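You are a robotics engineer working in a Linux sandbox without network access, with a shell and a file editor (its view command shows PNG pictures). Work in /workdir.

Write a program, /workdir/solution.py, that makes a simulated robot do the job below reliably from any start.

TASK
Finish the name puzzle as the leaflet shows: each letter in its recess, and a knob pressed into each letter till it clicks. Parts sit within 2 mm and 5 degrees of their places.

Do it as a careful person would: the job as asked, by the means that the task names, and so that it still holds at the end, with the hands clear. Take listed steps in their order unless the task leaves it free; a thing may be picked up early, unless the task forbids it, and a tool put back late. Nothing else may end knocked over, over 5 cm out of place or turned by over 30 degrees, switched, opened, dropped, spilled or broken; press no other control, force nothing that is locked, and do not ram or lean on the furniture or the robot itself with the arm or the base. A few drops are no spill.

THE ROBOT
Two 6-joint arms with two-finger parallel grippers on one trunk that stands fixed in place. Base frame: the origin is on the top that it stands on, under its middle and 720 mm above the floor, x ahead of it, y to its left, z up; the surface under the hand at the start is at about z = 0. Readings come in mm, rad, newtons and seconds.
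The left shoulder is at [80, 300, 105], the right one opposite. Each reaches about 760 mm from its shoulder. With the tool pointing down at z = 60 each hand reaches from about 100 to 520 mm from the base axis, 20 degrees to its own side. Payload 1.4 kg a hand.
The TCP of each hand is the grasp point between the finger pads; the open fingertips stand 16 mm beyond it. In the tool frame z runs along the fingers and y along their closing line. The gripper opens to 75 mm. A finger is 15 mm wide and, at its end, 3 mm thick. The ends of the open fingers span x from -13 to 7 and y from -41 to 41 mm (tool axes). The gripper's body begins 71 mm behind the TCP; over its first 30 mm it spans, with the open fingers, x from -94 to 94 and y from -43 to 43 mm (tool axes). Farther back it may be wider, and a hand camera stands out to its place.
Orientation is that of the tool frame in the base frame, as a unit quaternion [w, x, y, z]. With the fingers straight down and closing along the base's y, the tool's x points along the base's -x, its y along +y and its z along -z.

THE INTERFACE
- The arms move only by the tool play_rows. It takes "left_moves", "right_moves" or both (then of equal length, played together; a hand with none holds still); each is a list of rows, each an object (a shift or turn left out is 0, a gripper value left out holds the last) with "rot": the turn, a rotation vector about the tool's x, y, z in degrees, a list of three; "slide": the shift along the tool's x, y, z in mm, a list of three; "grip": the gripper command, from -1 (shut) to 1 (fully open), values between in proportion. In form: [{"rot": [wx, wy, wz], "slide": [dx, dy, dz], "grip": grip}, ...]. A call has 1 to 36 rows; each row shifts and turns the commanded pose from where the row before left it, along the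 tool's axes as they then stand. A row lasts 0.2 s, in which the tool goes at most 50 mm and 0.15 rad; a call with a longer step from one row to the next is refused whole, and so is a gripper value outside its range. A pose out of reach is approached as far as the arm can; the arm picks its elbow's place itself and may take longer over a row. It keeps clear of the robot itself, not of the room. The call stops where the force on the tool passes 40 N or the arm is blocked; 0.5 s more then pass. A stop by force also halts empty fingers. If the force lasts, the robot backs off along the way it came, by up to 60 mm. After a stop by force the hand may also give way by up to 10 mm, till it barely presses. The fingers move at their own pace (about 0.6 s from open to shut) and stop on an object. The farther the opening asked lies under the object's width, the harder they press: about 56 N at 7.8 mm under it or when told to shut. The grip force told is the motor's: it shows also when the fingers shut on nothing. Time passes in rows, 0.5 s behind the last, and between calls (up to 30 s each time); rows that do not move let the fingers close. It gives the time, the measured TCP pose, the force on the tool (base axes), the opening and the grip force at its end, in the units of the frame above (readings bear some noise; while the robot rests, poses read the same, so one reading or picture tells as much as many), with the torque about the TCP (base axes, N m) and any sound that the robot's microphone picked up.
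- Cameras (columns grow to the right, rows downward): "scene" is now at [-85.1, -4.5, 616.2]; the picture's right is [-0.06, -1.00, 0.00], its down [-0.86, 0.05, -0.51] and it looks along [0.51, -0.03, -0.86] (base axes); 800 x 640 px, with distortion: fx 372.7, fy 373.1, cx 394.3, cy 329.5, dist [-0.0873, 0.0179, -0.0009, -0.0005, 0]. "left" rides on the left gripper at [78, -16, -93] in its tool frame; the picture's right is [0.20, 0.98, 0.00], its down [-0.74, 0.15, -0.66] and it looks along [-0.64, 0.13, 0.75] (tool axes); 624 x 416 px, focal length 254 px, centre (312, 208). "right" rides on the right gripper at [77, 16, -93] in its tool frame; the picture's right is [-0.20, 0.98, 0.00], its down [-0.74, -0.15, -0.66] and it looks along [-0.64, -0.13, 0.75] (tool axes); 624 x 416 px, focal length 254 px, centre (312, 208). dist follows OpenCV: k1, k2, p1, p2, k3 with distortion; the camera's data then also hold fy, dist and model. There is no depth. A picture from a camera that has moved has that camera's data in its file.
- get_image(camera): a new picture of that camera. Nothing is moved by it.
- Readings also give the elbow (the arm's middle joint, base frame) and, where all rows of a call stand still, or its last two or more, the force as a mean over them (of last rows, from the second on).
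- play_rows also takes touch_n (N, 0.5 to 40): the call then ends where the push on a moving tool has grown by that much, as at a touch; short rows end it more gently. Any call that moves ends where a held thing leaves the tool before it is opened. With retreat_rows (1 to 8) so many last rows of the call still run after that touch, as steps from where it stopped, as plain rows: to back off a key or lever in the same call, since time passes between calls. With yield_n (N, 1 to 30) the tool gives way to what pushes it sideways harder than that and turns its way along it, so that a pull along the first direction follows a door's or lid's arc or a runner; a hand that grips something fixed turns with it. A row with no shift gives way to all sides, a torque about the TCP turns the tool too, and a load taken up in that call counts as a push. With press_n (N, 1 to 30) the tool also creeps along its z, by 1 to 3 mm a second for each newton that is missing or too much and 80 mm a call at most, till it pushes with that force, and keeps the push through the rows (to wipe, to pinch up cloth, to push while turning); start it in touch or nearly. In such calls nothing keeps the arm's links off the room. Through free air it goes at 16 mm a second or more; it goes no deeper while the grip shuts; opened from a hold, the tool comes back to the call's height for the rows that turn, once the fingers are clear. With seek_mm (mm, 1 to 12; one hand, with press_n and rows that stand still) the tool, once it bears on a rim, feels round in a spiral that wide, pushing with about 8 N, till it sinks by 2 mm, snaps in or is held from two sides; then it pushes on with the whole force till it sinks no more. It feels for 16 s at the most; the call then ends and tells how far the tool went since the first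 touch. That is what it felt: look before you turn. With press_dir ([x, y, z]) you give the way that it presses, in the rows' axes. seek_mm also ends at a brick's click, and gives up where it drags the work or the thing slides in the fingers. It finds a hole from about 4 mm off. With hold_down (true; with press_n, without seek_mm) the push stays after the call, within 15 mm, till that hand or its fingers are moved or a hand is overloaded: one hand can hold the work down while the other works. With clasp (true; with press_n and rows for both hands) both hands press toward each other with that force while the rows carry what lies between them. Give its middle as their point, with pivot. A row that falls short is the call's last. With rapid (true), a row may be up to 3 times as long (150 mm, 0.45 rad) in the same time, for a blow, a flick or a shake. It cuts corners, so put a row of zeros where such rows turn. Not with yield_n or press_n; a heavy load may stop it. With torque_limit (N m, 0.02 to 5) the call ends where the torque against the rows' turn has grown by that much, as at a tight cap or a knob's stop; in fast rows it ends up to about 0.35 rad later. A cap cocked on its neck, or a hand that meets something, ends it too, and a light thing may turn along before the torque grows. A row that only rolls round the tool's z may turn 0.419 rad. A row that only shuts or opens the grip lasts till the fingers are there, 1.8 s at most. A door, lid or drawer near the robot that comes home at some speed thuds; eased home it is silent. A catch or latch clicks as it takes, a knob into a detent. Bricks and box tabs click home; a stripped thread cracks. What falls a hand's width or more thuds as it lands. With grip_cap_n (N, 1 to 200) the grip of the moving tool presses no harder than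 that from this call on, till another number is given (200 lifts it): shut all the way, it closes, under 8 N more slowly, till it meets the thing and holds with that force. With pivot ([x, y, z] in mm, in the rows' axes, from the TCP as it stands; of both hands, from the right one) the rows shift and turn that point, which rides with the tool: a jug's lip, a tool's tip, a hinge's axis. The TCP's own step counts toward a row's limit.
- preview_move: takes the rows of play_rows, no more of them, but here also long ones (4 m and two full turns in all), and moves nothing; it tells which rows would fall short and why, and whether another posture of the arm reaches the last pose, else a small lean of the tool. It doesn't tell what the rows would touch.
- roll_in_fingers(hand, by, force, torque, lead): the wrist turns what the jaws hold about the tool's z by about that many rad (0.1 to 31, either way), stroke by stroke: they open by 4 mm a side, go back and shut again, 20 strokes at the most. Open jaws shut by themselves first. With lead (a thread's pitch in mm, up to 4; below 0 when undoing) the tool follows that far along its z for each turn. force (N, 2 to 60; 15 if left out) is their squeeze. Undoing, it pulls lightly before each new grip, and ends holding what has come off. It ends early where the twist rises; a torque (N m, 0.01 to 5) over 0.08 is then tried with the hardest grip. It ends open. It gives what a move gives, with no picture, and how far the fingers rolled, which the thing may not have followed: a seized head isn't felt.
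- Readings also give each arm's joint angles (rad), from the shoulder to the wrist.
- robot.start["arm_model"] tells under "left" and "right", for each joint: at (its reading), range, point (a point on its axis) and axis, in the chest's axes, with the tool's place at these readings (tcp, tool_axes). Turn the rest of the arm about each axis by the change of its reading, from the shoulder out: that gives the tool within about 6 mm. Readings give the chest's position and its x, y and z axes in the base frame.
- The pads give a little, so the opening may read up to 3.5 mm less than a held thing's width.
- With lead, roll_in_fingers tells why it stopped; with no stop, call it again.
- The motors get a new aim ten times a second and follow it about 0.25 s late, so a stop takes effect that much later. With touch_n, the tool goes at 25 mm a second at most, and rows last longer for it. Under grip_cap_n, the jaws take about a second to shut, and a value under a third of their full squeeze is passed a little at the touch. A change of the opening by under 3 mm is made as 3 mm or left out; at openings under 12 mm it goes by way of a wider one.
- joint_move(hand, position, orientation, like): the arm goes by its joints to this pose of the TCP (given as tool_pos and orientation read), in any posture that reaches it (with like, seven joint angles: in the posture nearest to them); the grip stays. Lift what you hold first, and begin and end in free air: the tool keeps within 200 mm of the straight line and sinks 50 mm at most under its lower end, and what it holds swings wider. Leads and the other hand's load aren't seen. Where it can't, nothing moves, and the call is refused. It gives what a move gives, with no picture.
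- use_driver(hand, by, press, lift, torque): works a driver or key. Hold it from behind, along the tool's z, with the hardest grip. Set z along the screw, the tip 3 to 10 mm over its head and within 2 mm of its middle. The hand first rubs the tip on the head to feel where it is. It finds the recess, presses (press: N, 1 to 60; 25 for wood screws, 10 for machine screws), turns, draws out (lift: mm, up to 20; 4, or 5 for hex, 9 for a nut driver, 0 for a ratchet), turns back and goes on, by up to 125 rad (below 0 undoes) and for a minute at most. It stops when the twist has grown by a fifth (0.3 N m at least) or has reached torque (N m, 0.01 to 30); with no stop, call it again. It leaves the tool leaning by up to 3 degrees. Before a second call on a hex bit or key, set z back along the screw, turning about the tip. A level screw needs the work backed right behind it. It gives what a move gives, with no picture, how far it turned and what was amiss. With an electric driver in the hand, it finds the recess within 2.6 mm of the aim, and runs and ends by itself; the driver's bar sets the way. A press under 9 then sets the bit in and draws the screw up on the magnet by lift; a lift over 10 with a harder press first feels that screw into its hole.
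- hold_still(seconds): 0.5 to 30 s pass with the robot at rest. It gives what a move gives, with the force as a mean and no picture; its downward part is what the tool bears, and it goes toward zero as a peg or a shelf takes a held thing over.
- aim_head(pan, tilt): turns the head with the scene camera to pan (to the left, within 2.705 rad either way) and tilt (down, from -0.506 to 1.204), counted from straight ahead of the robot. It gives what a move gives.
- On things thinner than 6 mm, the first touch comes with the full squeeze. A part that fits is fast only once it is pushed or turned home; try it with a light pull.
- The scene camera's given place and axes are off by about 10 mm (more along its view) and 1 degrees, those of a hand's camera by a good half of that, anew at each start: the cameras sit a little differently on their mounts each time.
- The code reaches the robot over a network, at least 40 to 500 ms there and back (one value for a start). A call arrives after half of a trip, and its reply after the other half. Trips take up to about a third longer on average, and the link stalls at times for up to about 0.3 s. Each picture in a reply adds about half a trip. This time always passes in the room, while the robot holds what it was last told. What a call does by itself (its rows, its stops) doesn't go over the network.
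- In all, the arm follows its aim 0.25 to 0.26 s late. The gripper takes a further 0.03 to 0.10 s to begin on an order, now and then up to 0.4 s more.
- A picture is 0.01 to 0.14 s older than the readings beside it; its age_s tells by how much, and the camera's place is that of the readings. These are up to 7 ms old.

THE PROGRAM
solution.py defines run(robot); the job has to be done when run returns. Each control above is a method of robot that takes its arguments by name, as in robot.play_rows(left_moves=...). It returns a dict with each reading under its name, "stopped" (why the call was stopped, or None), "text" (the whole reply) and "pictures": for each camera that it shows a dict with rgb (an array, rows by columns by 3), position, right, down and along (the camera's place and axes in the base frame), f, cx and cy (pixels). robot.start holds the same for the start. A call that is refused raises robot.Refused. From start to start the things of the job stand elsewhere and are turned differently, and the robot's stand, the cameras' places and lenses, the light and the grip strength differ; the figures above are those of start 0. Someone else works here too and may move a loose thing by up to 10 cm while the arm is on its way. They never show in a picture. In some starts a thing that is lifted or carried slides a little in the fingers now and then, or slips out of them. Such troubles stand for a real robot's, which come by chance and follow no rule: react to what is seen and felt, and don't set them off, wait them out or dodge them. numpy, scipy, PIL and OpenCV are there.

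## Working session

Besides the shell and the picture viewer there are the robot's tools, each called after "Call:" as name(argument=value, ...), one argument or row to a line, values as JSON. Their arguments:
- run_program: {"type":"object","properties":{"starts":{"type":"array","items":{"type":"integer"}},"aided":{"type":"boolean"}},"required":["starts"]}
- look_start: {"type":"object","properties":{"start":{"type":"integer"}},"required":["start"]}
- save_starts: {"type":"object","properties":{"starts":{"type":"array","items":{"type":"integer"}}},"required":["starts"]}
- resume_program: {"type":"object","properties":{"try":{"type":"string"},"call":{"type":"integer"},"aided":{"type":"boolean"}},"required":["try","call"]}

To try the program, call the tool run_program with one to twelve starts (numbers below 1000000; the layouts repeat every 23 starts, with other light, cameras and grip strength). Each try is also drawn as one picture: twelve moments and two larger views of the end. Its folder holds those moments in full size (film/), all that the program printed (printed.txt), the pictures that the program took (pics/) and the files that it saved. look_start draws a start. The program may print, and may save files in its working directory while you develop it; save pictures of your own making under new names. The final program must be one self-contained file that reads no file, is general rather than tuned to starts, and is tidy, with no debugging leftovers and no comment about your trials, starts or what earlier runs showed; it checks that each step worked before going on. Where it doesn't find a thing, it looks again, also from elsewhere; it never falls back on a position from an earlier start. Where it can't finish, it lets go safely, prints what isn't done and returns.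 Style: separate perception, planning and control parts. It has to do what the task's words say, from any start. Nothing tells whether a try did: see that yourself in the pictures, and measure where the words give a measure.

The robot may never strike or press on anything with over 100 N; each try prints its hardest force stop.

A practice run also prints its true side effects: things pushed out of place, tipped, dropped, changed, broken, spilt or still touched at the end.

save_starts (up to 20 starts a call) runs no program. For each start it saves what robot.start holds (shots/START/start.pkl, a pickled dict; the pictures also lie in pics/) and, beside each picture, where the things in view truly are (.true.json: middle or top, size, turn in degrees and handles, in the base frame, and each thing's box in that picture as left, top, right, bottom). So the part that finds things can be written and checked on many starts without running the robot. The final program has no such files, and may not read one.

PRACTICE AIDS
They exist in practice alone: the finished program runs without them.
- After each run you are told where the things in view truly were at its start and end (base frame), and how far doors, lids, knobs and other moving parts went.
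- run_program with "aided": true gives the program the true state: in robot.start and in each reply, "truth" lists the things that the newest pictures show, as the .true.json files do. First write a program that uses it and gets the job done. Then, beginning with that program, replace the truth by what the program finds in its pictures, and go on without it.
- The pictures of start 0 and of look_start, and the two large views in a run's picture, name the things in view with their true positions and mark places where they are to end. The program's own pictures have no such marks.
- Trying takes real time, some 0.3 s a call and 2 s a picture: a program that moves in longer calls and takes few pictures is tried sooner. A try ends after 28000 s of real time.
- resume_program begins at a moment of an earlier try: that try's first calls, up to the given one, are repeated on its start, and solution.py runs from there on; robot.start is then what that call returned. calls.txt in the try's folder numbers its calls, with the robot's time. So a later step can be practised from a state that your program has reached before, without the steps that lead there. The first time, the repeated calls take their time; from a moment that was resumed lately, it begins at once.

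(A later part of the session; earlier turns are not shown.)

```bash
cd /workdir/dev; wc -l src/*.py; cat src/10_geometry.py src/20_models.py
```

```text
  132 src/10_geometry.py
  235 src/20_models.py
  346 src/30_perception.py
   90 src/40_parts.py
  213 src/50_planning.py
  114 src/55_moves.py
  164 src/70_control.py
   78 src/80_job.py
    8 src/95_dev.py
 1380 total
"""Finish the name puzzle: each letter into its recess, then a knob into each letter.

Lengths are in mm and angles in rad.  A pose is a 4 x 4 matrix, in the robot's base frame
unless something else is said; most helpers also take stacks of poses.

The file has five parts: geometry and models, perception, planning, control, and the job.
"""
import itertools
from dataclasses import dataclass

import cv2
import numpy as np
from scipy.ndimage import map_coordinates
from scipy.optimize import least_squares
from scipy.spatial.transform import Rotation

# ======================================================================================
# Geometry
# ======================================================================================

X, Y, Z = np.eye(3)
DEG = np.pi / 180
invert = np.linalg.inv


def length(vectors):
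    return np.linalg.norm(vectors, axis=-1)


def unit(vectors):
    return vectors / np.maximum(length(vectors), 1e-12)[..., None]


def shift(offset):
    """The pose that only shifts."""
    offset = np.asarray(offset, float)
    result = np.tile(np.eye(4), offset.shape[:-1] + (1, 1))
    result[..., :3, 3] = offset
    return result


def turn(axis, angle):
    """The pose that only turns about a unit axis."""
    cross = np.zeros((4, 4))
    cross[:3, :3] = np.cross(np.eye(3), axis)
    angle = np.asarray(angle, float)[..., None, None]
    return np.eye(4) + np.sin(angle) * cross + (1 - np.cos(angle)) * (cross @ cross)


def twist(vector):
    """The pose of a shift and a rotation vector."""
    vector = np.asarray(vector, float)
    return shift(vector[:3]) @ turn(unit(vector[3:]), length(vector[3:]))


def untwist(pose):
    """The shift and the rotation vector of a pose."""
    return np.concatenate([pose[..., :3, 3], Rotation.from_matrix(pose[..., :3, :3]).as_rotvec()], axis=-1)


def carry(pose, points):
    """Points given in a pose's frame, in the frame around it."""
    points = np.asarray(points, float)
    if pose.ndim == 2:
        return points @ pose[:3, :3].T + pose[:3, 3]
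    if points.ndim == 1:
        return pose[..., :3, :3] @ points + pose[..., :3, 3]
    return points @ np.swapaxes(pose[..., :3, :3], -1, -2) + pose[..., None, :3, 3]


def place(pose):
    return pose[..., :3, 3]


def heading(pose):
    return np.arctan2(pose[..., 1, 0], pose[..., 0, 0])


def raised(pose, height):
    return shift(height * Z) @ pose


def at_height(points, z):
    """Points of a plane, given a third coordinate."""
    points = np.asarray(points, float)
    return np.concatenate([points[..., :2], np.broadcast_to(z, points.shape[:-1])[..., None]], axis=-1)


def between(start, end, shares):
    """Poses on the straight way from one pose to another."""
    step = untwist(invert(start) @ end)
    return start @ shift(np.multiply.outer(shares, step[:3])) @ turn(unit(step[3:]), np.multiply(shares, length(step[3:])))


def rectangle(left, right, near, far):
    return np.array([(left, near), (right, near), (right, far), (left, far)], float)


def circle(count):
    angles = np.arange(count) * 2 * np.pi / count
    return np.stack([np.cos(angles), np.sin(angles)], axis=1)


def sides(polygon):
    """Directions, outward normals and lengths of an anticlockwise polygon's sides."""
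    steps = np.roll(polygon, -1, axis=0) - polygon
    along = unit(steps)
    return along, along[:, ::-1] * [1, -1], length(steps)


def grown(polygon, margin):
    normals = sides(polygon)[1]
    before = np.roll(normals, 1, axis=0)
    return polygon + margin * (normals + before) / (1 + (normals * before).sum(1))[:, None]


def along_sides(polygon, spacing, from_corner):
    """Points along a polygon, off its corners, with their sides' directions and normals."""
    rows = []
    for corner, along, normal, size in zip(polygon, *sides(polygon)):
        count = max(1, int((size - 2 * from_corner) / spacing) + 1)
        for distance in size / 2 + spacing * (np.arange(count) - (count - 1) / 2):
            rows.append((corner + distance * along, along, normal))
    return np.moveaxis(np.array(rows), 1, 0)


def depth_in(polygon, points):
    """How far points lie inside a polygon; below zero outside."""
    outline = polygon.astype(np.float32)
    return np.array([cv2.pointPolygonTest(outline, (float(p[0]), float(p[1])), True) for p in points])


# ======================================================================================
# Models: the robot
# ======================================================================================

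HANDS = ("left", "right")
SIDE = {"left": 1.0, "right": -1.0}
FINGERS_DOWN = np.diag([-1.0, 1.0, -1.0, 1.0])
FULL_OPENING = 75.0

# Joints: yaw, shoulder, elbow, wrist pitch, wrist side, roll.
JOINT_LOW = np.array([-2.5, -1.536, 0.035, -1.536, -1.536, -2.059])
JOINT_HIGH = np.array([2.5, 2.059, 3.054, 1.536, 1.536, 2.059])
SHOULDER = np.array([20.0, 0.0, 105.0])
UPPER_ARM = 264.0
FOREARM = np.array([245.0, 0.0, 60.0])
WRIST_LINK = 74.0
WRIST_TO_TCP = np.array([44.0, 0.0, 166.3])

# A finger in the tool frame, with y counted outward from its pad.
FINGER_OUTER_EDGE = np.array([(7.26, 2.56, 16.12), (7.32, 7.42, -11.38), (7.65, 25.4, -55.44)])
FINGER_PAD_EDGE = np.array([(6.54, 0.1, 16.03), (-4.75, -0.09, 15.59), (-53.73, 1.53, -41.0)])
FINGER_BALLS = np.array(
    [(x, 1.3, 14.7, 1.3) for x in (5.6, 1.0, -3.8)]
    + [(x, y, z, y) for xs, y, z in (((5, -2, -8), 1.9, 10), ((4.5, -4, -12), 2.5, 4), ((4, -7, -18), 3.3, -4),
                                     ((3, -11, -26), 4.5, -14), ((0, -18, -36), 7.5, -28), ((-3, -30, -58), 11, -44),
                                     ((-5, -45, -84), 13, -60)) for x in xs])


def arm_foot(hand):
    return np.array([60.0, 300.0 * SIDE[hand], 0.0])


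def link_poses(hand, joints):
    """Poses of the upper arm, the forearm, the wrist and the tool."""
    yaw, shoulder, elbow, pitch, side, roll = np.moveaxis(joints, -1, 0)
    upper = shift(arm_foot(hand)) @ turn(Z, yaw) @ shift(SHOULDER) @ turn(Y, shoulder)
    fore = upper @ shift(UPPER_ARM * Z) @ turn(Y, elbow - np.pi / 2)
    wrist = fore @ shift(FOREARM) @ turn(Y, pitch - np.pi / 2) @ shift(-WRIST_LINK * Z)
    return upper, fore, wrist, wrist @ turn(X, side) @ turn(Z, roll) @ FINGERS_DOWN @ shift(WRIST_TO_TCP)


def tool_pose(hand, joints):
    return link_poses(hand, joints)[3]


def solve_joints(hand, tool):
    """Joint angles for a tool pose, whatever the joints' ranges; NaN beyond the arm's length."""
    x, y, z = np.moveaxis(carry(tool, -WRIST_TO_TCP) - arm_foot(hand), -1, 0)
    yaw = np.arctan2(y, x)
    rest = turn(Z, -yaw) @ tool @ FINGERS_DOWN
    side = -np.arcsin(np.clip(rest[..., 1, 2], -1, 1))
    lean = np.arctan2(rest[..., 0, 2], rest[..., 2, 2])
    roll = np.arctan2(rest[..., 1, 0], rest[..., 1, 1])
    out = np.hypot(x, y) - SHOULDER[0] + WRIST_LINK * np.sin(lean)
    up = z - SHOULDER[2] + WRIST_LINK * np.cos(lean)
    span = np.hypot(out, up)
    cosine = (UPPER_ARM ** 2 + span ** 2 - length(FOREARM) ** 2) / (2 * UPPER_ARM * span)
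    shoulder = np.arctan2(out, up) - np.arccos(np.where(np.abs(cosine) < 0.99, cosine, np.nan))
    slope = np.arctan2(FOREARM[2], FOREARM[0]) - np.arctan2(up - UPPER_ARM * np.cos(shoulder),
                                                            out - UPPER_ARM * np.sin(shoulder))
    return np.stack([yaw, shoulder, slope - shoulder + np.pi / 2, lean - slope + np.pi / 2, side, roll], axis=-1)


def joint_room(joints):
    """The least angle left to the end of a joint's range."""
    return np.nan_to_num(np.minimum(joints - JOINT_LOW, JOINT_HIGH - joints).min(axis=-1), nan=-1.0)


class Chain:
    """An arm's true kinematics, with the errors of its joint readings.

    Its terms are each joint's offset, gain and play, and the offsets of its foot and its tool.
    """
    MIDDLE = np.array([0.0, 0.2, 1.8, 1.1, 0.0, 0.0])
    USUAL = np.array([np.zeros(6), np.zeros(6), np.array([-3.1, -0.5, 0, -0.2, -0.7, -1.0]) * 1e-3,
                      (2.0, 0, -0.8, 0, -0.014, 0), (-1.1, 0, -1.5, 0, 0, 0)])
    SPREAD = np.array([np.full(6, 0.03), np.full(6, 0.003), np.full(6, 0.0006),
                       (7.0, 7.0, 1.3, 0.006, 0.006, 0.001), (0.6, 0.6, 0.8, 0.003, 0.003, 0.003)])

    def __init__(self, hand):
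        self.hand = hand
        self.set_terms(self.USUAL)

    def set_terms(self, terms):
        self.offset, self.gain, self.play = terms[:3]
        self.foot = shift(arm_foot(self.hand)) @ twist(terms[3]) @ shift(-arm_foot(self.hand))
        self.tool_offset = twist(terms[4])

    def error(self, joints, trend):
        """What to add to joint readings; trend is the way that each joint last moved."""
        return self.offset + self.gain * (joints - self.MIDDLE) + self.play * trend

    def links(self, joints):
        upper, fore, wrist, tool = link_poses(self.hand, joints)
        return [self.foot @ link for link in (upper, fore, wrist, tool @ self.tool_offset)]

    def tool(self, joints):
        return self.foot @ tool_pose(self.hand, joints) @ self.tool_offset

    def joints_for(self, tool):
        return solve_joints(self.hand, invert(self.foot) @ tool @ invert(self.tool_offset))


def finger_points(points, side, opening):
    """Points of the finger on one side, in the tool frame."""
    return points[:, :3] * [1, side, 1] + side * opening / 2 * Y


def finger_balls(opening):
    """Balls (x, y, z, radius) that cover both fingers, in the tool frame."""
    return np.vstack([np.c_[finger_points(FINGER_BALLS, side, opening), FINGER_BALLS[:, 3]] for side in (-1, 1)])


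def body_balls(hand):
    """Balls that cover the gripper's body and its camera, in the tool frame."""
    side = SIDE[hand]
    return np.array([(x, y, -79, 11) for x in (0, -44, -84) for y in (-35, 0, 35)]
                    + [(-44, 0, z, 32) for z in (-105, -135, -166)]
                    + [(-78, 0, -100, 16), (84, -16 * side, -102, 24), (45, -8 * side, -112, 9), (15, 0, -116, 9)], float)


WRIST_BALLS = np.array([(0, 0, WRIST_LINK, 42), (52, 0, 0, 42), (62, 0, 15, 40)], float)
FOREARM_BALLS = np.array([(0, 0, 0, 55), (80, 0, 30, 45), (165, 0, 45, 42)], float)

# ======================================================================================
# Models: the puzzle and its work place
# ======================================================================================

# A letter's frame lies in the middle of its underside, x along the name and y up the letter.
NAME = "HAZEL"
OUTLINES = {name: np.array(points, float) for name, points in {
    "H": [(-23, -28), (-8, -28), (-8, -7.6), (8, -7.6), (8, -28), (23, -28), (23, 28), (8, 28), (8, 7.6), (-8, 7.6),
          (-8, 28), (-23, 28)],
    "A": [(-26, -28), (-10.6, -28), (-7.4, -17.6), (7.4, -17.6), (10.6, -28), (26, -28), (9, 28), (-9, 28)],
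    "Z": [(-22, -28), (22, -28), (22, -14), (-2, -14), (22, 14.8), (22, 28), (-22, 28), (-22, 14), (2, 14), (-22, -14.8)],
    "E": [(-21, -28), (21, -28), (21, -14.8), (-6, -14.8), (-6, -6.6), (15, -6.6), (15, 6.6), (-6, 6.6), (-6, 14.8),
          (21, 14.8), (21, 28), (-21, 28)],
    "L": [(-20, -28), (20, -28), (20, -12.8), (-4, -12.8), (-4, 28), (-20, 28)]}.items()}
HOLES = {"H": (0.0, 0.0), "A": (0.0, 16.0), "Z": (0.0, 0.0), "E": (-12.0, 0.0), "L": (-12.0, -7.0)}
LETTER_THICKNESS = 15.0
# Range of hue, and the saturations from which a colour begins to count and counts fully.
COLOURS = {"H": (338, 372, 0.35, 0.55), "A": (12, 39, 0.55, 0.72), "Z": (40, 66, 0.45, 0.65),
           "E": (85, 165, 0.18, 0.34), "L": (205, 242, 0.38, 0.55)}

# The base's frame lies in the middle of its top, with its axes like those of a seated letter.
RECESS_PLACES = {"H": -128.0, "A": -61.0, "Z": 5.0, "E": 69.0, "L": 131.0}
RECESS_DEPTH = 4.25
RECESS_RIM = 0.95
RECESS_CHAMFER = 0.55
BASE_TOP = 18.0
BASE_OUTLINE = rectangle(-175, 175, -46, 46)
BOARD_TOP = 6.0
BOARD_OUTLINE = rectangle(-420, 420, -140, 100)
STOP_TOP = 16.0
STOPS_OUTLINE = rectangle(-181, 181, -52, 52)
STAND_PLACES = np.array([(-375, -40), (-375, 0), (-375, 40), (375, -20), (375, 20)], float)
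STAND_OUTLINE = rectangle(-8, 8, -8, 8)
# A higher table, the shelf, overhangs the board; the leaflet leans back on it.
SHELF_FRONT, SHELF_UNDERSIDE, SHELF_TOP = 105.0, 104.0, 140.0
LEAFLET_LEAN = 36 * DEG

# A knob's frame lies in the middle of its head, with z toward the peg.  Profile: (z, radius).
KNOB_PROFILE = np.array([(-6.5, 4.0), (-5.5, 5.5), (-3.5, 6.5), (3.0, 6.5), (4.5, 6.2), (6.0, 4.6), (7.5, 4.2),
                         (12.5, 5.2), (13.5, 5.2), (13.5, 3.0), (20.6, 3.0), (21.5, 2.2)])
HEAD_RADIUS = 6.5
KNOB_SHOULDER = 13.5
KNOB_TIP = 21.5
KNOB_DROOP = 7 * DEG


def seat_pose(base, name):
    """The pose of a letter that lies in its recess."""
    return base @ shift([RECESS_PLACES[name], 0, -RECESS_DEPTH])


def lying_knob(head, direction, droop=KNOB_DROOP):
    """The pose of a knob whose peg points in a direction of the table and droops."""
    return shift(head) @ turn(Z, direction) @ turn(Y, np.pi / 2 + np.asarray(droop))


@dataclass(eq=False)
class Part:
    """A letter, under its name, or a knob."""
    name: str
    pose: np.ndarray
    done: bool = False

    @property
    def is_knob(self):
        return self.name == "knob"

    def shell(self):
        """Points that span the part, in its own frame."""
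        if self.is_knob:
            return np.vstack([at_height(circle(12) * radius, z) for z, radius in KNOB_PROFILE])
        return np.vstack([at_height(OUTLINES[self.name], z) for z in (0, LETTER_THICKNESS)])

    def balls(self):
        """Balls that cover the part, in its own frame."""
        if self.is_knob:
            return np.array([(0, 0, 0, 6.5), (0, 0, 10.5, 5), (0, 0, 18.5, 3)], float)
        points = along_sides(grown(OUTLINES[self.name], -2), 10, 0)[0]
        return np.c_[at_height(points, 2.0), np.full(len(points), 2.0)]


class Workplace:
    """What is known of the table: the base, the parts, and other things that lie about."""

    def __init__(self, base):
        self.base = base
        self.letters = {}
        self.knobs = []
        self.clutter = []

    @property
    def parts(self):
        return list(self.letters.values()) + self.knobs

    def on_table(self, outline):
        """An outline of the base's frame in the table's coordinates."""
        return carry(self.base, at_height(outline, 0))[..., :2]

    def floor(self, points, margin=0.0):
        """The height of what lies under points: the table, the board or the base."""
        local = carry(invert(self.base), at_height(points, BASE_TOP))[..., :2]

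        def over(outline):
            return np.all((local > outline[0] - margin) & (local < outline[2] + margin), axis=-1)
        return np.where(over(BASE_OUTLINE), BASE_TOP, np.where(over(BOARD_OUTLINE), BOARD_TOP, 0.0))

    def in_work_area(self, points):
        local = carry(invert(self.base), points)
        return (np.abs(local[..., 0]) < 580) & (local[..., 1] > -230) & (local[..., 1] < 190)
```

```bash
cd /workdir/dev; cat src/30_perception.py src/40_parts.py
```

```text
# ======================================================================================
# Perception: pictures, and fitting a model's edges to them
# ======================================================================================


def blurred(image, sigma):
    return cv2.GaussianBlur(image, (0, 0), sigma)


def fill(image, polygon, value=1):
    """Paint a polygon whose corners need not be whole pixels."""
    cv2.fillPoly(image, [np.round(np.clip(polygon, -9999, 9999) * 16).astype(np.int32)], value, shift=4)


def hull(points):
    return cv2.convexHull(np.asarray(points, np.float32))[:, 0]


def lookup(image, pixels):
    """The picture's values between its pixels."""
    if image.ndim == 3:
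        return np.stack([lookup(image[..., channel], pixels) for channel in range(image.shape[2])], axis=-1)
    return map_coordinates(image, [pixels[..., 1], pixels[..., 0]], order=1, mode="nearest")


def stated_pose(picture):
    """The camera's pose as its picture states it."""
    pose = shift(picture["position"])
    pose[:3, :3] = Rotation.from_matrix(np.c_[picture["right"], picture["down"], picture["along"]]).as_matrix()
    return pose


class Lens:
    """Turns points of a camera's frame into pixels, and knows which pixels are hidden."""

    def __init__(self, picture):
        self.focal = np.array([picture["f"], picture.get("fy", picture["f"])])
        self.centre = np.array([picture["cx"], picture["cy"]], float)
        self.distortion = np.array(picture.get("dist", np.zeros(5)), float)
        self.hidden = np.zeros(picture["rgb"].shape[:2], np.uint8)

    def project(self, points):
        x, y = np.moveaxis(points[..., :2] / np.maximum(points[..., 2:], 1.0), -1, 0)
        if self.distortion.any():
            k1, k2, p1, p2, k3 = self.distortion
            square = np.minimum(x * x + y * y, 2.5)
            gain = 1 + square * (k1 + square * (k2 + square * k3))
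            x, y = (x * gain + 2 * p1 * x * y + p2 * (square + 2 * x * x),
                    y * gain + 2 * p2 * x * y + p1 * (square + 2 * y * y))
        return np.stack([x, y], axis=-1) * self.focal + self.centre

    def shows(self, pixels, border=4):
        size = np.array(self.hidden.shape[::-1])
        whole = np.clip(np.round(pixels), 0, size - 1).astype(int)
        inside = np.all((pixels >= border) & (pixels < size - border), axis=-1)
        return inside & (self.hidden[whole[..., 1], whole[..., 0]] == 0)

    def hide(self, points, margin=3):
        """Mark what a convex thing covers, given by points in the camera's frame."""
        covered = np.zeros_like(self.hidden)
        fill(covered, hull(self.project(points)))
        self.hidden |= cv2.dilate(covered, cv2.getStructuringElement(cv2.MORPH_ELLIPSE, (2 * margin + 1,) * 2))

    def hide_hand(self, mount, opening, margin=3):
        """Mark what the fingers and the gripper's body cover."""
        outer, pad = FINGER_OUTER_EDGE, FINGER_PAD_EDGE
        root = np.array([(7.6, 28, -62), (7.6, 2, -62), (-80, 2, -62)])
        pieces = [finger_points(np.vstack(piece), side, opening) for side in (-1, 1)
                  for piece in ((outer[:2], pad), (outer[1:], pad[2:], [(7, 0.8, -11)], root))]
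        pieces.append(np.array([(x, y, z) for x in (7.6, -80) for y in (-60, 60) for z in (-61, -90)]))
        self.hidden[:] = 0
        for piece in pieces:
            self.hide(carry(invert(mount), piece), margin)


class View(Lens):
    """A picture with the pose of its camera."""

    def __init__(self, picture, pose):
        super().__init__(picture)
        self.rgb = picture["rgb"].astype(np.float32)
        self.smooth = blurred(self.rgb, 0.7)
        self.move_to(pose)

    def move_to(self, pose):
        self.pose, self.eye = pose, place(pose)

    def pixels(self, points):
        return self.project(carry(invert(self.pose), points))

    def sees(self, points):
        return self.shows(self.pixels(points))

    def hide_part(self, part):
        points = carry(invert(self.pose) @ part.pose, part.shell())
        if points[:, 2].min() > 10:
            self.hide(points)

    def scale(self, point):
        """Pixels for each mm at a point."""
        return self.focal[0] / max(carry(invert(self.pose), point)[2], 1.0)

    def on_plane(self, pixels, z):
        """Where the rays of pixels meet a level plane; for a lens without distortion."""
        rays = at_height((pixels - self.centre) / self.focal, 1.0) @ self.pose[:3, :3].T
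        return self.eye + rays * ((z - self.eye[2]) / np.minimum(rays[..., 2], -1e-6))[..., None]

    def flattened(self, image, frame, half_size, cell=1.0):
        """An image redrawn in the xy plane of a frame, and where it is to be seen."""
        xs, ys = (np.arange(-half, half + cell / 2, cell) for half in half_size)
        pixels = self.pixels(carry(frame, at_height(np.dstack(np.meshgrid(xs, ys)), 0))).astype(np.float32)
        return cv2.remap(image, pixels, None, cv2.INTER_LINEAR, borderMode=cv2.BORDER_REPLICATE), self.shows(pixels)

    def colour(self, name):
        """How much each pixel has the colour of a letter, from 0 to 1."""
        low, high, faint, full = COLOURS[name]
        hue, saturation, value = cv2.split(cv2.cvtColor(self.smooth / 255, cv2.COLOR_RGB2HSV))
        off_hue = np.abs((hue - (low + high) / 2 + 180) % 360 - 180) - (high - low) / 2
        return (np.clip(0.5 - off_hue / 6, 0, 1) * np.clip((saturation - faint) / (full - faint), 0, 1)
                * np.clip((value - 0.08) / 0.08, 0, 1))

    def edge_normals(self, pose, points, along, outward):
        """Pixels of edge points, and the edges' normals there on their outward side."""
        pixels = self.pixels(carry(pose, points))
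        normals = unit(self.pixels(carry(pose, points + 0.1 * along)) - pixels)[:, ::-1] * [1, -1]
        towards = self.pixels(carry(pose, points + 0.1 * outward)) - pixels
        return pixels, normals * np.sign((normals * towards).sum(1))[:, None]


def slopes(image, pixels, normals, reach):
    """The image's slope across edges, at steps of half a pixel within a reach of them."""
    steps = np.arange(-reach, reach + 0.1, 0.5)
    line = pixels[:, None] + steps[:, None] * normals[:, None]
    sideways = (normals[:, ::-1] * [1, -1])[:, None] * 0.8
    return np.gradient(sum(lookup(image, line + k * sideways) for k in (-1, 0, 1)) / 3, 0.5, axis=1)


def strongest(response):
    """Offsets and heights of the peaks in rows of responses that were taken by slopes()."""
    rows = np.arange(len(response))
    best = np.clip(response.argmax(1), 1, response.shape[1] - 2)
    before, peak, after = (response[rows, best + k] for k in (-1, 0, 1))
    fraction = np.clip(0.5 * (before - after) / np.minimum(before - 2 * peak + after, -1e-9), -1, 1)
    return (best + fraction - (response.shape[1] - 1) / 2) / 2, peak


@dataclass
class Edges:
    """Model points, and how far along its normal the picture's edge lies from each."""
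    points: np.ndarray
    normals: np.ndarray
    offsets: np.ndarray
    found: np.ndarray
    on_outline: np.ndarray


@dataclass
class Fit:
    """A fitted pose; support is the share of the edge points in sight that agree with it."""
    pose: np.ndarray
    information: np.ndarray
    support: float
    count: int


def trust(shifts, turns):
    """The information matrix of a pose that is known within so many mm and rad."""
    return np.diag(1 / np.r_[np.broadcast_to(shifts, 3), np.broadcast_to(turns, 3)] ** 2)


def trust_moved(information, relative):
    """A frame's information matrix, for a frame that stands at a pose relative to it."""
    rotation, adjoint = relative[:3, :3], np.zeros((6, 6))
    adjoint[:3, :3] = adjoint[3:, 3:] = rotation
    adjoint[:3, 3:] = np.cross(np.eye(3), place(relative)) @ rotation
    return adjoint.T @ information @ adjoint


def fit_pose(view, pose, measure, reaches, prior, expected=None):
    """Move a pose until the model's edges lie on the picture's, searching ever closer.

    measure(pose, reach) gives the Edges.  The prior holds the pose near the expected one.
    Blur makes outlines look wider or narrower; that is fitted along with the pose.
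    """
    expected = pose if expected is None else expected
    weights_of_prior = np.zeros((7, 7))
    weights_of_prior[:6, :6], weights_of_prior[6, 6] = prior, 1 / 0.3 ** 2
    for reach in reaches:
        edges = measure(pose, reach)
        if edges.found.sum() < 8:
            return Fit(pose, np.zeros((6, 6)), 0.0, 0)
        pixels = view.pixels(carry(pose, edges.points))
        moved = [view.pixels(carry(pose @ twist(step), edges.points)) for step in 1e-4 * np.eye(6)]
        jacobian = np.c_[((np.array(moved) - pixels) * edges.normals).sum(2).T / 1e-4, edges.on_outline]
        drift = np.r_[untwist(invert(expected) @ pose), 0]
        errors, noise = edges.offsets, max(0.7, reach / 3)
        for _ in range(5):
            weights = edges.found / (1 + (errors / max(0.4, reach / 4)) ** 2) / noise ** 2
            information = jacobian.T @ (jacobian * weights[:, None])
            step = np.linalg.solve(information + weights_of_prior,
                                   jacobian.T @ (weights * edges.offsets) - weights_of_prior @ drift)
            errors = edges.offsets - jacobian @ step
        pose = pose @ twist(step[:6])
    agree = edges.found & (np.abs(errors) < 0.8)
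    return Fit(pose, information[:6, :6], agree.mean(), int(agree.sum()))


# ======================================================================================
# Perception: the fingers and the base, and the calibration that they give
# ======================================================================================


def finger_edges(opening):
    """Points on the open fingers' outlines, with the edges' directions and outward sides."""
    outer, pad = FINGER_OUTER_EDGE, FINGER_PAD_EDGE
    end = (outer[0] + pad[0]) / 2
    pieces = [(outer[0], outer[1], np.linspace(0.08, 0.92, 10), Y), (outer[1], outer[2], np.linspace(0.08, 0.85, 10), Y),
              (pad[1], pad[2], np.linspace(0.05, 0.6, 10), -Y), (pad[0], pad[1], (0.35, 0.65), -Y),
              (end - Y / 2, end + Y / 2, (0.3, 0.5, 0.7), Z)]
    rows = np.array([(a + share * (b - a), unit(b - a), outward) for a, b, shares, outward in pieces for share in shares])
    return [np.vstack([finger_points(rows[:, k], side, opening * (k == 0)) for side in (-1, 1)]) for k in range(3)]


def find_mount(pictures, stated_mount, opening):
    """The camera's pose on the tool, from the outlines of the open fingers."""
    view = View(pictures[0], np.eye(4))
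    brightness = np.mean([blurred(picture["rgb"].max(2).astype(np.float32), 0.8) for picture in pictures], axis=0)
    soft = np.log(blurred(brightness, 1.5) + 15)
    gradient = np.dstack(np.gradient(soft)[::-1])
    points, along, outward = finger_edges(opening)
    tool = invert(stated_mount)
    normals = view.edge_normals(tool, points, along, outward)[1]
    across = np.arange(-16, 17, 1.5)
    trials = shift(list(itertools.product(across, across, np.arange(-24, 25, 4)))) @ tool
    scores = np.clip((lookup(gradient, view.project(carry(trials, points))) * normals).sum(2), -0.12, 0.12).sum(1)

    def measure(pose, reach):
        pixels, normals = view.edge_normals(pose, points, along, outward)
        offsets, peaks = strongest(slopes(brightness, pixels, normals, reach))
        return Edges(points, normals, offsets, peaks > 3, np.zeros(len(points)))
    fit = fit_pose(view, trials[scores.argmax()], measure, (5, 3, 2, 2), trust(20, 0.008))
    return invert(fit.pose) if fit.support > 0.6 else None


def find_base_roughly(view):
    """The base in a wide view: a bright strip with the darker board all round it."""
    brightness = np.log(view.smooth[..., 0] + 20)
    template = np.full((70, 200), -1.0, np.float32)
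    template[12:58, 12:188] = 1
    template -= template.mean()
    best = (0.45, None)
    for angle in np.arange(-24, 25, 3) * DEG:
        frame = shift([280, 0, BASE_TOP]) @ turn(Z, angle - np.pi / 2)
        flat, seen = view.flattened(brightness, frame, (700, 200), 2.0)
        flat[~seen] = np.median(flat[seen])
        _, score, _, corner = cv2.minMaxLoc(cv2.matchTemplate(flat, template, cv2.TM_CCOEFF_NORMED))
        if score > best[0]:
            best = (score, frame @ shift([2 * corner[0] + 199 - 700, 2 * corner[1] + 69 - 200, 0]))
    return best[1]


def recess_walls(names, eye):
    """Tops, feet and directions of the recesses' walls that an eye sees, in the base's frame."""
    rows = []
    for name in names:
        rim = grown(OUTLINES[name], RECESS_RIM) + [RECESS_PLACES[name], 0]
        points, along, normals = along_sides(rim, 2.0, 3.0)
        feet = at_height(points - RECESS_CHAMFER * normals, -RECESS_DEPTH)
        facing = ((eye[:2] - points) * normals).sum(1) < -0.05 * eye[2]
        free = depth_in(rim, feet + (eye - feet) * RECESS_DEPTH / (eye[2] + RECESS_DEPTH)) > 0.9
        rows.append(np.stack([at_height(points, 0), feet, at_height(along, 0)])[:, facing & free])
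    return np.concatenate(rows, axis=1)


def fit_base(view, base, names, reaches, prior, expected=None):
    """Fit the base to the dark walls of its empty recesses."""
    def measure(pose, reach):
        tops, feet, along = recess_walls(names, carry(invert(pose), view.eye))
        shown = view.sees(carry(pose, tops)) & view.sees(carry(pose, feet))
        tops, feet, along = tops[shown], feet[shown], along[shown]
        middles = (tops + feet) / 2
        pixels, normals = view.edge_normals(pose, middles, along, feet - tops)
        half = np.maximum(((view.pixels(carry(pose, feet)) - pixels) * normals).sum(1), 1)[:, None] * normals
        blue = view.smooth[..., 2]
        offsets, peaks = strongest(slopes(blue, pixels + half, normals, reach) - slopes(blue, pixels - half, normals, reach))
        return Edges(middles, normals, offsets, peaks > 10, np.zeros(len(middles)))
    return fit_pose(view, base, measure, reaches, prior, expected)


def find_base(view, guess):
    """The empty base in a hand camera's view, from a guess that may be some centimetres off."""
    flat, seen = view.flattened(np.log(view.rgb[..., 2] + 20), guess, (240, 110))
    lines = blurred(np.minimum(cv2.morphologyEx(flat, cv2.MORPH_BLACKHAT, np.ones((9, 9))), 0.8) * seen, 2).astype(np.float32)
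    tops, feet, _ = recess_walls(NAME, carry(invert(guess), view.eye))
    best = (-1.0, guess)
    for angle, size in itertools.product(np.arange(-9, 9.1, 1.5) * DEG, (0.92, 0.96, 1.0, 1.04, 1.08)):
        cells = np.round(carry(turn(Z, angle), (tops + feet) / 2)[:, :2] * size + [180, 60]).astype(int)
        template = np.zeros((121, 361), np.float32)
        template[np.clip(cells[:, 1], 0, 120), np.clip(cells[:, 0], 0, 360)] = 1
        _, score, _, corner = cv2.minMaxLoc(cv2.matchTemplate(lines, template, cv2.TM_CCORR))
        if score > best[0]:
            pose = guess @ shift([corner[0] - 60, corner[1] - 50, 0]) @ turn(Z, angle)
            pose[:3, 3] = view.eye + (place(pose) - view.eye) / size
            best = (score, pose)
    return fit_base(view, best[1], NAME, (12, 8, 5, 3, 2, 2), trust(60, 0.2))


def scene_correction(view, base, rough_base):
    """What to apply to the scene camera's stated pose, so that it sees the base where it is."""
    prior = trust_moved(trust(10, 0.02), invert(view.pose) @ base)
    fit = fit_base(view, rough_base, NAME, (4, 3, 2, 2), prior, base)
    return base @ invert(fit.pose if fit.support > 0.6 else rough_base)


class Calibration:
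    """Fits both arms' chains, together with the base's pose, to sightings of the base."""
    SPREAD = np.r_[Chain.SPREAD.ravel(), Chain.SPREAD.ravel(), 15.0, 15.0, 0.04]

    def __init__(self, chains, rough_base):
        self.chains = chains
        self.base = self.rough_base = rough_base
        self.scaled = np.zeros(len(self.SPREAD))
        self.sightings = {chain: [] for chain in chains}

    def add(self, chain, readings, trend, tool_on_base, information):
        """Note where a tool stood in the base's frame at these joint readings."""
        covariance = 2 * invert(information + trust(100, 1)) + invert(trust(0.45, 0.0018))
        self.sightings[chain].append((readings, trend, tool_on_base, np.linalg.cholesky(invert(covariance)).T))

    def residuals(self, scaled):
        *terms, x, y, angle = scaled * self.SPREAD
        self.base = self.rough_base @ shift([x, y, 0]) @ turn(Z, angle)
        errors = [scaled]
        for chain, own in zip(self.chains, np.reshape(terms, (2, -1, 6))):
            chain.set_terms(Chain.USUAL + own)
            if self.sightings[chain]:
                readings, trends, tools, weights = map(np.array, zip(*self.sightings[chain]))
                model = chain.tool(readings + chain.error(readings, trends))
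                errors.append((weights @ untwist(invert(self.base @ tools) @ model)[..., None]).ravel())
        return np.concatenate(errors)

    def solve(self):
        self.scaled = least_squares(self.residuals, self.scaled, loss="soft_l1", f_scale=2.5, ftol=1e-4).x
        self.residuals(self.scaled)


# ======================================================================================
# Perception: letters
# ======================================================================================


def letter_outline(name, eye, with_foot):
    """Edge points of a letter for an eye in its frame, and which of them border on other things."""
    outline = OUTLINES[name]
    points, along, normals = along_sides(outline, 2.0, 1.5)
    steepness = ((eye[:2] - points) * normals).sum(1) / (eye[2] - LETTER_THICKNESS)

    def passes_by(z):
        beside = at_height(points + 1.5 * normals, z)
        shares = (np.linspace(0, LETTER_THICKNESS, 5) - z) / (eye[2] - z)
        return np.all([depth_in(outline, beside + share * (eye - beside)) < -0.5 for share in shares], axis=0)
    far = (steepness <= 0) & passes_by(LETTER_THICKNESS)
    near = (steepness > 0) & passes_by(0.0) & with_foot
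    inner = ~far & (np.abs(steepness) > 0.2)
    index = np.r_[np.flatnonzero(far), np.flatnonzero(near), np.flatnonzero(inner)]
    heights = np.repeat([LETTER_THICKNESS, 0.0, LETTER_THICKNESS], [far.sum(), near.sum(), inner.sum()])
    on_outline = np.arange(len(index)) < far.sum() + near.sum()
    return at_height(points[index], heights), at_height(along[index], 0), at_height(normals[index], 0), on_outline


def fit_letter(view, name, pose, reaches, prior, with_foot=True, expected=None):
    """Fit a letter to the border of its colour and, once close, to the edges of its top."""
    colour = blurred(view.colour(name), 0.8)

    def measure(pose, reach):
        points, along, outward, on_outline = letter_outline(name, carry(invert(pose), view.eye), with_foot)
        keep = view.sees(carry(pose, points)) & (on_outline | (reach < 4))
        pixels, normals = view.edge_normals(pose, points[keep], along[keep], outward[keep])
        contrast = length(slopes(view.smooth, pixels, normals, reach))
        fading = np.sqrt(np.maximum(-slopes(colour, pixels, normals, reach), 0))
        offsets, peaks = strongest(contrast * np.where(on_outline[keep, None], 2 * fading, 1))
        found = (peaks > 4) & (lookup(colour, pixels + (offsets[:, None] - 2.5) * normals) > 0.25)
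        return Edges(points[keep], normals, offsets, found, on_outline[keep])
    return fit_pose(view, pose, measure, reaches, prior, expected)


def letter_template(name, angle, sweep, cell, half):
    """A letter seen in its top's plane, where its foot seems swept aside: 1 on it, -1 beside it."""
    top = carry(turn(Z, angle), at_height(OUTLINES[name], 0))[:, :2]
    body = np.zeros((2 * half + 1,) * 2, np.uint8)
    for share in np.linspace(0, 1, 6):
        fill(body, (top + share * sweep) / cell + half)
    return ((2.0 * body - cv2.dilate(body, np.ones((11, 11)))) / body.sum()).astype(np.float32)


def find_letter(view, name, workplace, near, radius):
    """The best fit of a letter that lies within a radius of a place, or None."""
    cell, half, window = 1.5, 38, 50
    frame = shift(at_height(near, BOARD_TOP + LETTER_THICKNESS))
    colour, seen = view.flattened(view.colour(name), frame, (radius + window * cell,) * 2, cell)
    evidence = ((2 * colour - 1) * seen).astype(np.float32)
    heaps = (cv2.blur(colour * seen, (27, 27)) - cv2.blur(colour * seen, (91, 91)))[window:-window, window:-window]
    trials = []
    for _ in range(4):
        _, height, _, (column, row) = cv2.minMaxLoc(heaps)
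        cv2.circle(heaps, (column, row), 22, 0.0, -1)
        spot = place(frame) + [column * cell - radius, row * cell - radius, 0]
        if height < 0.12 or not workplace.in_work_area(spot):
            continue
        patch = evidence[row:row + 2 * window + 1, column:column + 2 * window + 1]
        sweep = (view.eye - spot)[:2] * LETTER_THICKNESS / (view.eye[2] - BOARD_TOP)
        for angle in np.arange(0, 360, 8) * DEG:
            scores = cv2.matchTemplate(patch, letter_template(name, angle, sweep, cell, half), cv2.TM_CCORR)
            _, score, _, corner = cv2.minMaxLoc(scores)
            offset = at_height((np.array(corner) + half - window) * cell, -LETTER_THICKNESS)
            trials.append((score, shift(spot + offset) @ turn(Z, angle)))
    fits = []
    for score, pose in sorted(trials, key=lambda trial: -trial[0])[:4]:
        if score > 0.25:
            reach = np.clip(round(5 * view.scale(place(pose))), 3, 9)
            fits.append(fit_letter(view, name, pose, (reach, reach, 4, 3, 2, 2), trust((20, 20, 4), (0.1, 0.1, 0.3))))
    fits = [fit for fit in fits if fit.support > 0.55 and fit.count >= 45]
    return max(fits, key=lambda fit: fit.count * fit.support, default=None)


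def find_clutter(view, workplace):
    """Outlines of brightly coloured heaps on the table that are too big for a letter."""
    saturation = cv2.cvtColor(view.smooth / 255, cv2.COLOR_RGB2HSV)[..., 1]
    frame = workplace.base @ shift([0, -110, 12])
    flat, seen = view.flattened(saturation, frame, (760, 190), 2.0)
    vivid = cv2.morphologyEx(((flat > 0.62) & seen).astype(np.uint8), cv2.MORPH_OPEN, np.ones((11, 11)))
    outlines = cv2.findContours(vivid, cv2.RETR_EXTERNAL, cv2.CHAIN_APPROX_SIMPLE)[0]
    return [carry(frame, at_height(hull(outline) * 2 - [760, 190], 0))[:, :2]
            for outline in outlines if cv2.contourArea(outline) * 4 > 6000]
```

```bash
cd /workdir/dev; cat src/50_planning.py src/55_moves.py
```

```text
# ======================================================================================
# Planning: free room and paths
# ======================================================================================


class Obstacles:
    """Distances to the things on the table, which are kept as outlines with a height each."""
    CORNER = np.array([-120.0, -820.0])
    SHAPE = (1900, 660)

    def __init__(self, workplace, without=()):
        self.workplace = workplace
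        layers = {}

        def add(outline, top):
            fill(layers.setdefault(top, np.ones(self.SHAPE, np.uint8)), outline - self.CORNER, 0)
        add(workplace.on_table(BASE_OUTLINE), BASE_TOP)
        add(workplace.on_table(STOPS_OUTLINE), STOP_TOP)
        for stand in STAND_PLACES:
            add(workplace.on_table(stand + STAND_OUTLINE), STOP_TOP)
        for part in workplace.parts:
            if part not in without:
                shell = carry(part.pose, part.shell())
                top = 3.0 * np.ceil(shell[:, 2].max() / 3 - 0.2)
                for outline in [hull(shell[:, :2])] if part.is_knob else np.split(shell[:, :2], 2):
                    add(outline, top)
        for outline in workplace.clutter:
            add(outline, 45.0)
            add(outline.mean(0) + 0.75 * (outline - outline.mean(0)), 115.0)
        add(48 * circle(24), 700.0)
        for hand in HANDS:
            add(arm_foot(hand)[:2] + 52 * circle(24), 160.0)
        self.layers = {top: cv2.distanceTransform(free, cv2.DIST_L2, 5) for top, free in layers.items()}

    def to_things(self, points):
        cells = np.clip(np.nan_to_num(points[..., :2] - self.CORNER + 0.5), 0, np.array(self.SHAPE[::-1]) - 1).astype(int)
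        gaps = []
        for top, distances in self.layers.items():
            beside, above = distances[cells[..., 1], cells[..., 0]], points[..., 2] - top
            gaps.append(np.where(beside > 0, np.hypot(beside, np.maximum(above, 0)), above))
        return np.min(gaps, axis=0)

    def to_floor(self, points):
        return points[..., 2] - np.minimum(self.workplace.floor(points, 2.0), BOARD_TOP)

    def to_shelf(self, points):
        back, z = carry(invert(self.workplace.base), points)[..., 1] - SHELF_FRONT, points[..., 2]
        level = np.maximum(np.maximum(SHELF_UNDERSIDE - z, z - SHELF_TOP), 0)
        leaflet = (z - SHELF_TOP) * np.sin(LEAFLET_LEAN) - back * np.cos(LEAFLET_LEAN)
        return np.minimum(np.hypot(np.maximum(-back, 0), level), np.where(z > SHELF_TOP, leaflet, np.inf))

    def room(self, poses, balls):
        """The least distance of balls that ride on poses to anything."""
        points = carry(poses, balls[:, :3])
        gaps = np.minimum(np.minimum(self.to_things(points), self.to_floor(points)), self.to_shelf(points))
        return (gaps - balls[:, 3]).min(axis=-1)

    def room_of_arm(self, chain, joints):
        """The room of the arm and of the hand, without its fingertips."""
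        upper, fore, wrist, tool = chain.links(joints)
        roots = [finger_balls(opening).reshape(2, -1, 4)[side, -6:] for opening in (20, 60) for side in (0, 1)]
        hand_balls = np.vstack([body_balls(chain.hand), *roots])
        limb = carry(invert(upper) @ tool, hand_balls[:, :3])
        to_limb = np.hypot(length(limb[..., :2]), np.maximum(limb[..., 2] - UPPER_ARM, 0)) - hand_balls[:, 3] - 42
        return np.min([self.room(tool, hand_balls), self.room(wrist, WRIST_BALLS), self.room(fore, FOREARM_BALLS[1:]),
                       to_limb.min(axis=-1)], axis=0)

    def room_of_all(self, chain, joints, balls):
        """The room of the arm and of further balls on its tool."""
        return np.minimum(self.room_of_arm(chain, joints), self.room(chain.tool(joints), balls))


def joint_line(start, end, step):
    count = max(1, int(np.ceil(np.abs(end - start).max() / step)))
    return np.linspace(start, end, count + 1)


def joint_distance(start, end):
    return length((end - start) * [1.0, 1.0, 1.0, 0.6, 0.6, 0.35])


def plan_path(chain, start, goal, obstacles, balls, margin):
    """Joint waypoints from start to goal that keep a margin, less only near the ends; or None."""
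    at_ends = obstacles.room_of_all(chain, np.array([start, goal]), balls)
    random = np.random.default_rng(0)

    def advance(a, b):
        """The free part of the line from a to b."""
        line = joint_line(a, b, 0.02)
        allowed = np.minimum(at_ends[0] + 40 * joint_distance(line, start), at_ends[1] + 40 * joint_distance(line, goal))
        blocked = obstacles.room_of_all(chain, line, balls) < np.minimum(margin, allowed - 1.5)
        return line[:max(1, blocked.argmax() - 3)] if blocked.any() else line

    def is_free(a, b):
        return np.array_equal(advance(a, b)[-1], b)

    def grow(tree, target):
        """Add a branch toward a target to a tree, which is a list of paths from its root."""
        path = min(tree, key=lambda path: joint_distance(path[-1], target))
        line = advance(path[-1], target)
        if len(line) > 1:
            tree.append(path + [line[-1]])
            return tree[-1]
        return None

    def shortened(path):
        for _ in range(60):
            if len(path) > 2:
                first, last = np.sort(random.choice(len(path) - 1, 2, replace=False))
                a, b = (path[k] + random.uniform() * (path[k + 1] - path[k]) for k in (first, last))
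                for trial in ([], [a], [b], [a, b]):
                    trial = [path[first], *trial, path[last + 1]]
                    if len(trial) <= last - first + 2 and all(map(is_free, trial, trial[1:])):
                        path = path[:first] + trial + path[last + 2:]
                        break
        return path
    if is_free(start, goal):
        return [start, goal]
    trees = [[start]], [[goal]]
    for attempt in range(700):
        spread = random.uniform(0.05, 0.25 + attempt / 500) * np.array([0.6, 1, 1, 1, 0.7, 0.5])
        target = start + random.uniform(-0.1, 1.1) * (goal - start) + spread * random.normal(size=6)
        branch = grow(trees[attempt % 2], np.clip(target, JOINT_LOW + 0.08, JOINT_HIGH - 0.08))
        other = branch and grow(trees[1 - attempt % 2], branch[-1])
        if other and np.array_equal(other[-1], branch[-1]):
            path = branch + other[-2::-1]
            return shortened(path[::-1] if attempt % 2 else path)
    return None


# ======================================================================================
# Planning: viewpoints
# ======================================================================================


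def viewpoints(chain, mount, aims, distances, obstacles, margin, count=4000):
    """Joints and camera poses from which a hand's camera looks down at one of some points."""
    random = np.random.default_rng(1)
    tools = (turn(Z, random.uniform(-np.pi, np.pi, count)) @ FINGERS_DOWN
             @ turn(Y, random.uniform(-20 * DEG, 35 * DEG, count)) @ turn(X, random.uniform(-25 * DEG, 25 * DEG, count)))
    cameras = tools @ mount
    sights = cameras[:, :3, :3] @ unit(np.array([0.0, -0.33, 1.0]))
    cameras[:, :3, 3] = aims[random.integers(len(aims), size=count)] - sights * random.uniform(*distances, (count, 1))
    joints = chain.joints_for(cameras @ invert(mount))
    keep = (joint_room(joints) > 0.1) & (sights[:, 2] < -0.6)
    joints, cameras = joints[keep], cameras[keep]
    keep = obstacles.room_of_all(chain, joints, finger_balls(FULL_OPENING)) > margin
    return joints[keep], cameras[keep]


def coverage(lens, cameras, points, farthest):
    """Which points each camera would see, from near enough and steeply enough."""
    local = carry(invert(cameras), points)
    steep = place(cameras)[:, 2:] - points[:, 2] > 0.6 * length(local)
    return lens.shows(lens.project(local), 25) & (length(local) < farthest) & steep


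def calibration_views(chain, lens, mount, obstacles, count):
    """Joints from which a hand sees much of the base, in postures that differ widely."""
    marks = carry(obstacles.workplace.base, [(u, v, 0) for u in np.linspace(-150, 150, 16) for v in (-28, 28)])
    joints, cameras = viewpoints(chain, mount, marks, (170, 330), obstacles, 32)
    seen = coverage(lens, cameras, marks, 380).sum(1)
    joints, seen = joints[seen >= 0.7 * seen.max(initial=1)], seen[seen >= 0.7 * seen.max(initial=1)]
    if not len(joints):
        return []
    chosen = [joints[seen.argmax()]]
    while len(chosen) < count:
        chosen.append(joints[np.min([joint_distance(joints, other) for other in chosen], axis=0).argmax()])
    tour = [chosen.pop(0)]
    while chosen:
        tour.append(chosen.pop(int(joint_distance(np.array(chosen), tour[-1]).argmin())))
    return tour


def close_view(arm, part, obstacles):
    """Joints from which a hand's camera sees a part from near by and from above; or None."""
    joints, cameras = viewpoints(arm.chain, arm.camera_on_tool, place(part.pose)[None], (150, 230), obstacles, 16, 2500)
    points = carry(part.pose, part.shell() * 1.5)
    keep = coverage(arm.lens, cameras, points, 300).all(axis=1)
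    sights = place(cameras) - place(part.pose)
    costs = length(sights) / 100 - 3 * unit(sights)[:, 2] + 0.5 * np.abs(joints[:, 5])
    return joints[keep][costs[keep].argmin()] if keep.any() else None


def survey_cells(workplace):
    """Points that cover the part of the table where loose parts may lie."""
    cells = carry(workplace.base, [(u, v, -6) for u in np.arange(-500, 501, 20) for v in np.arange(-200, 121, 20)])
    free = workplace.floor(cells) < BASE_TOP
    for hand in HANDS:
        free &= length(cells - arm_foot(hand)) > 85
    return cells[free]


def survey_views(arms, cells, obstacles):
    """Few hands and joints from which all the cells are seen, the most telling first."""
    options, seen = [], []
    for arm in arms:
        joints, cameras = viewpoints(arm.chain, arm.camera_on_tool, cells, (170, 290), obstacles, 20, 8000)
        options += [(arm, posture) for posture in joints]
        seen.append(coverage(arm.lens, cameras, cells, 310))
    seen, chosen = np.vstack(seen), []
    while seen.sum(1).max(initial=0) > 1:
        best = seen.sum(1).argmax()
        chosen.append(options[best])
        seen = seen[:, ~seen[best]]
    return chosen


def parking_joints(hand):
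    """A posture out of the way, with the hand high and turned off to its own side."""
    return np.array([SIDE[hand] * 1.45, -0.25, 1.55, 1.2, 0.0, 0.0])


# ======================================================================================
# Planning: grasps, and moves from one place to another
# ======================================================================================

# Where a letter can be pinched: middle, direction of the closing line in degrees, width, and a cost.
PINCHES = {
    "H": [(0, 0, 0, 46, 0), (0, 16, 0, 46, 0.5), (0, -16, 0, 46, 0.5), (15.5, 0, 90, 56, 0.7), (-15.5, 0, 90, 56, 0.7)],
    "A": [(-2.2, -20.8, 16.9, 49.8, 0.6), (2.2, -20.8, -16.9, 49.8, 0.6), (0, 2, 0, 38, 0), (0, 17, 0, 28.5, 0.9),
          (9.8, 0, 90, 56, 1.2), (-9.8, 0, 90, 56, 1.2)],
    "Z": [(0, 0, 90, 56, 0), (12, 0, 90, 56, 0.5), (-12, 0, 90, 56, 0.5), (0, 21, 0, 44, 0.9), (0, -21, 0, 44, 0.9)],
    "E": [(-2, 0, 90, 56, 0), (11, 0, 90, 56, 0.6), (-13, 0, 90, 56, 0.5), (-3, 0, 0, 36, 0.4),
          (0, 21.4, 0, 42, 0.9), (0, -21.4, 0, 42, 0.9)],
    "L": [(-12, 0, 0, 16, 0.3), (-12, 16, 0, 16, 1.0), (-12, 0, 90, 56, 0.2), (0, -20.4, 0, 40, 0.6),
          (10, -20.4, 90, 15.2, 1.1)]}
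PINCH_DEPTH = 7.5
HOVER = 30.0


@dataclass(eq=False)
class Grasp:
    """A tool pose in a part's frame; the fingers come and go with a gap on each side."""
    tool: np.ndarray
    width: float
    gap: float
    cost: float
    exact: bool = True  # false where it will only do for laying the part down again


@dataclass
class Move:
    """One arm takes a part and brings it to a pose: its final one, or one for a new grasp."""
    arm: object
    grasp: Grasp
    goal: np.ndarray
    final: bool
    cost: float


def letter_grasps(name):
    grasps = []
    for (x, y, direction, width, cost), flip, skew, tilt in itertools.product(
            PINCHES[name], (0, 180), (0, -12, 12), np.arange(-48, 37, 6) * DEG):
        tips = shift([x, y, LETTER_THICKNESS - PINCH_DEPTH + 6 * abs(np.sin(tilt))])
        tool = tips @ turn(Z, (direction + flip + skew - 90) * DEG) @ FINGERS_DOWN @ turn(Y, tilt) @ shift([-1.2, 0, -16])
        grasps += [Grasp(tool, width, gap + 2 * bool(skew), cost + 6 * tilt ** 2 + 1.5 * bool(skew) + extra,
                         exact=not skew and tilt > -27 * DEG) for gap, extra in ((7.5, 0), (4.0, 0.6))]
    return grasps


def posture_costs(chain, tools, openings, obstacles, rise):
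    """How awkward tool poses are, when they are reached from a height above; inf where impossible."""
    joints = chain.joints_for(np.array([tools, raised(tools, rise / 2), raised(tools, rise)]))
    slack = joint_room(joints).min(axis=0)
    costs = np.full(len(tools), np.inf)
    for opening in np.unique(openings):
        chosen = (slack > 0.04) & (openings == opening)
        if chosen.any():
            arm_room = obstacles.room_of_arm(chain, joints[:, chosen]).min(axis=0)
            finger_room = obstacles.room(tools[chosen], finger_balls(opening))
            cost = np.exp(-slack[chosen] / 0.12) + 3 * np.exp(-arm_room / 8) + 2 * np.exp(-finger_room / 2)
            costs[chosen] = np.where((arm_room > 4) & (finger_room > 1), cost, np.inf)
    return costs


def grasp_costs(chain, grasps, pose, obstacles, gap=None, rise=HOVER):
    """The costs of holding a part at a pose with each of some grasps."""
    openings = np.array([grasp.width + 2 * (gap or grasp.gap) for grasp in grasps])
    return posture_costs(chain, pose @ np.array([grasp.tool for grasp in grasps]), openings, obstacles, rise)


def free_spots(obstacles, radius):
    """Places on the board where a part can be laid down, those between the arms first."""
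    grid = carry(obstacles.workplace.base, [(u, v, BOARD_TOP - BASE_TOP) for u in np.arange(-380, 381, 20)
                                            for v in np.arange(radius - 136, 30, 10)])
    spots = grid[obstacles.to_things(grid) > radius + 5]
    awkward = np.max([length(spots - arm_foot(hand)) for hand in HANDS], axis=0) - np.minimum(obstacles.to_things(spots), 70)
    chosen = []
    for spot in spots[np.argsort(awkward)]:
        if len(chosen) < 8 and all(length(spot - other) > 38 for other in chosen):
            chosen.append(spot)
    return chosen


def best_of(grasps, costs, count):
    order = [k for k in np.argsort(costs)[:count] if np.isfinite(costs[k])]
    return [grasps[k] for k in order], costs[order]


def plan_letter(letter, arms, workplace):
    """The next move of a letter: into its recess, or to a spot from where that can be done."""
    obstacles = Obstacles(workplace, [letter])
    grasps = letter_grasps(letter.name)
    own = np.array([grasp.cost for grasp in grasps])
    inexact = np.array([0 if grasp.exact else np.inf for grasp in grasps])
    seats = [seat_pose(workplace.base, letter.name) @ turn(Z, angle) for angle in (0, np.pi)[:1 + (letter.name in "HZ")]]
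    picks = {arm: own + grasp_costs(arm.chain, grasps, letter.pose, obstacles) for arm in arms}
    moves, endings = [], []
    for arm, seat in itertools.product(arms, seats):
        setting = own + inexact + grasp_costs(arm.chain, grasps, seat, obstacles, gap=3.0)
        moves += [Move(arm, grasp, seat, True, cost) for grasp, cost in zip(grasps, picks[arm] + setting)]
        endings.append((arm, *best_of(grasps, setting, 12)))
    if min(move.cost for move in moves) > 6:
        starts = [(arm, *best_of(grasps, picks[arm], 6)) for arm in arms]
        for spot, angle in itertools.product(free_spots(obstacles, 36), np.arange(0, 360, 45) * DEG):
            relay = shift(spot) @ turn(Z, angle)
            onward = min([(costs + grasp_costs(arm.chain, options, relay, obstacles)).min()
                          for arm, options, costs in endings if options], default=np.inf)
            for arm, options, costs in starts:
                if options and np.isfinite(onward):
                    costs = costs + grasp_costs(arm.chain, options, relay, obstacles, gap=3.0) + onward + 3
                    moves += [Move(arm, grasp, relay, False, cost) for grasp, cost in zip(options, costs)]
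    return sorted((move for move in moves if np.isfinite(move.cost)), key=lambda move: move.cost)
```

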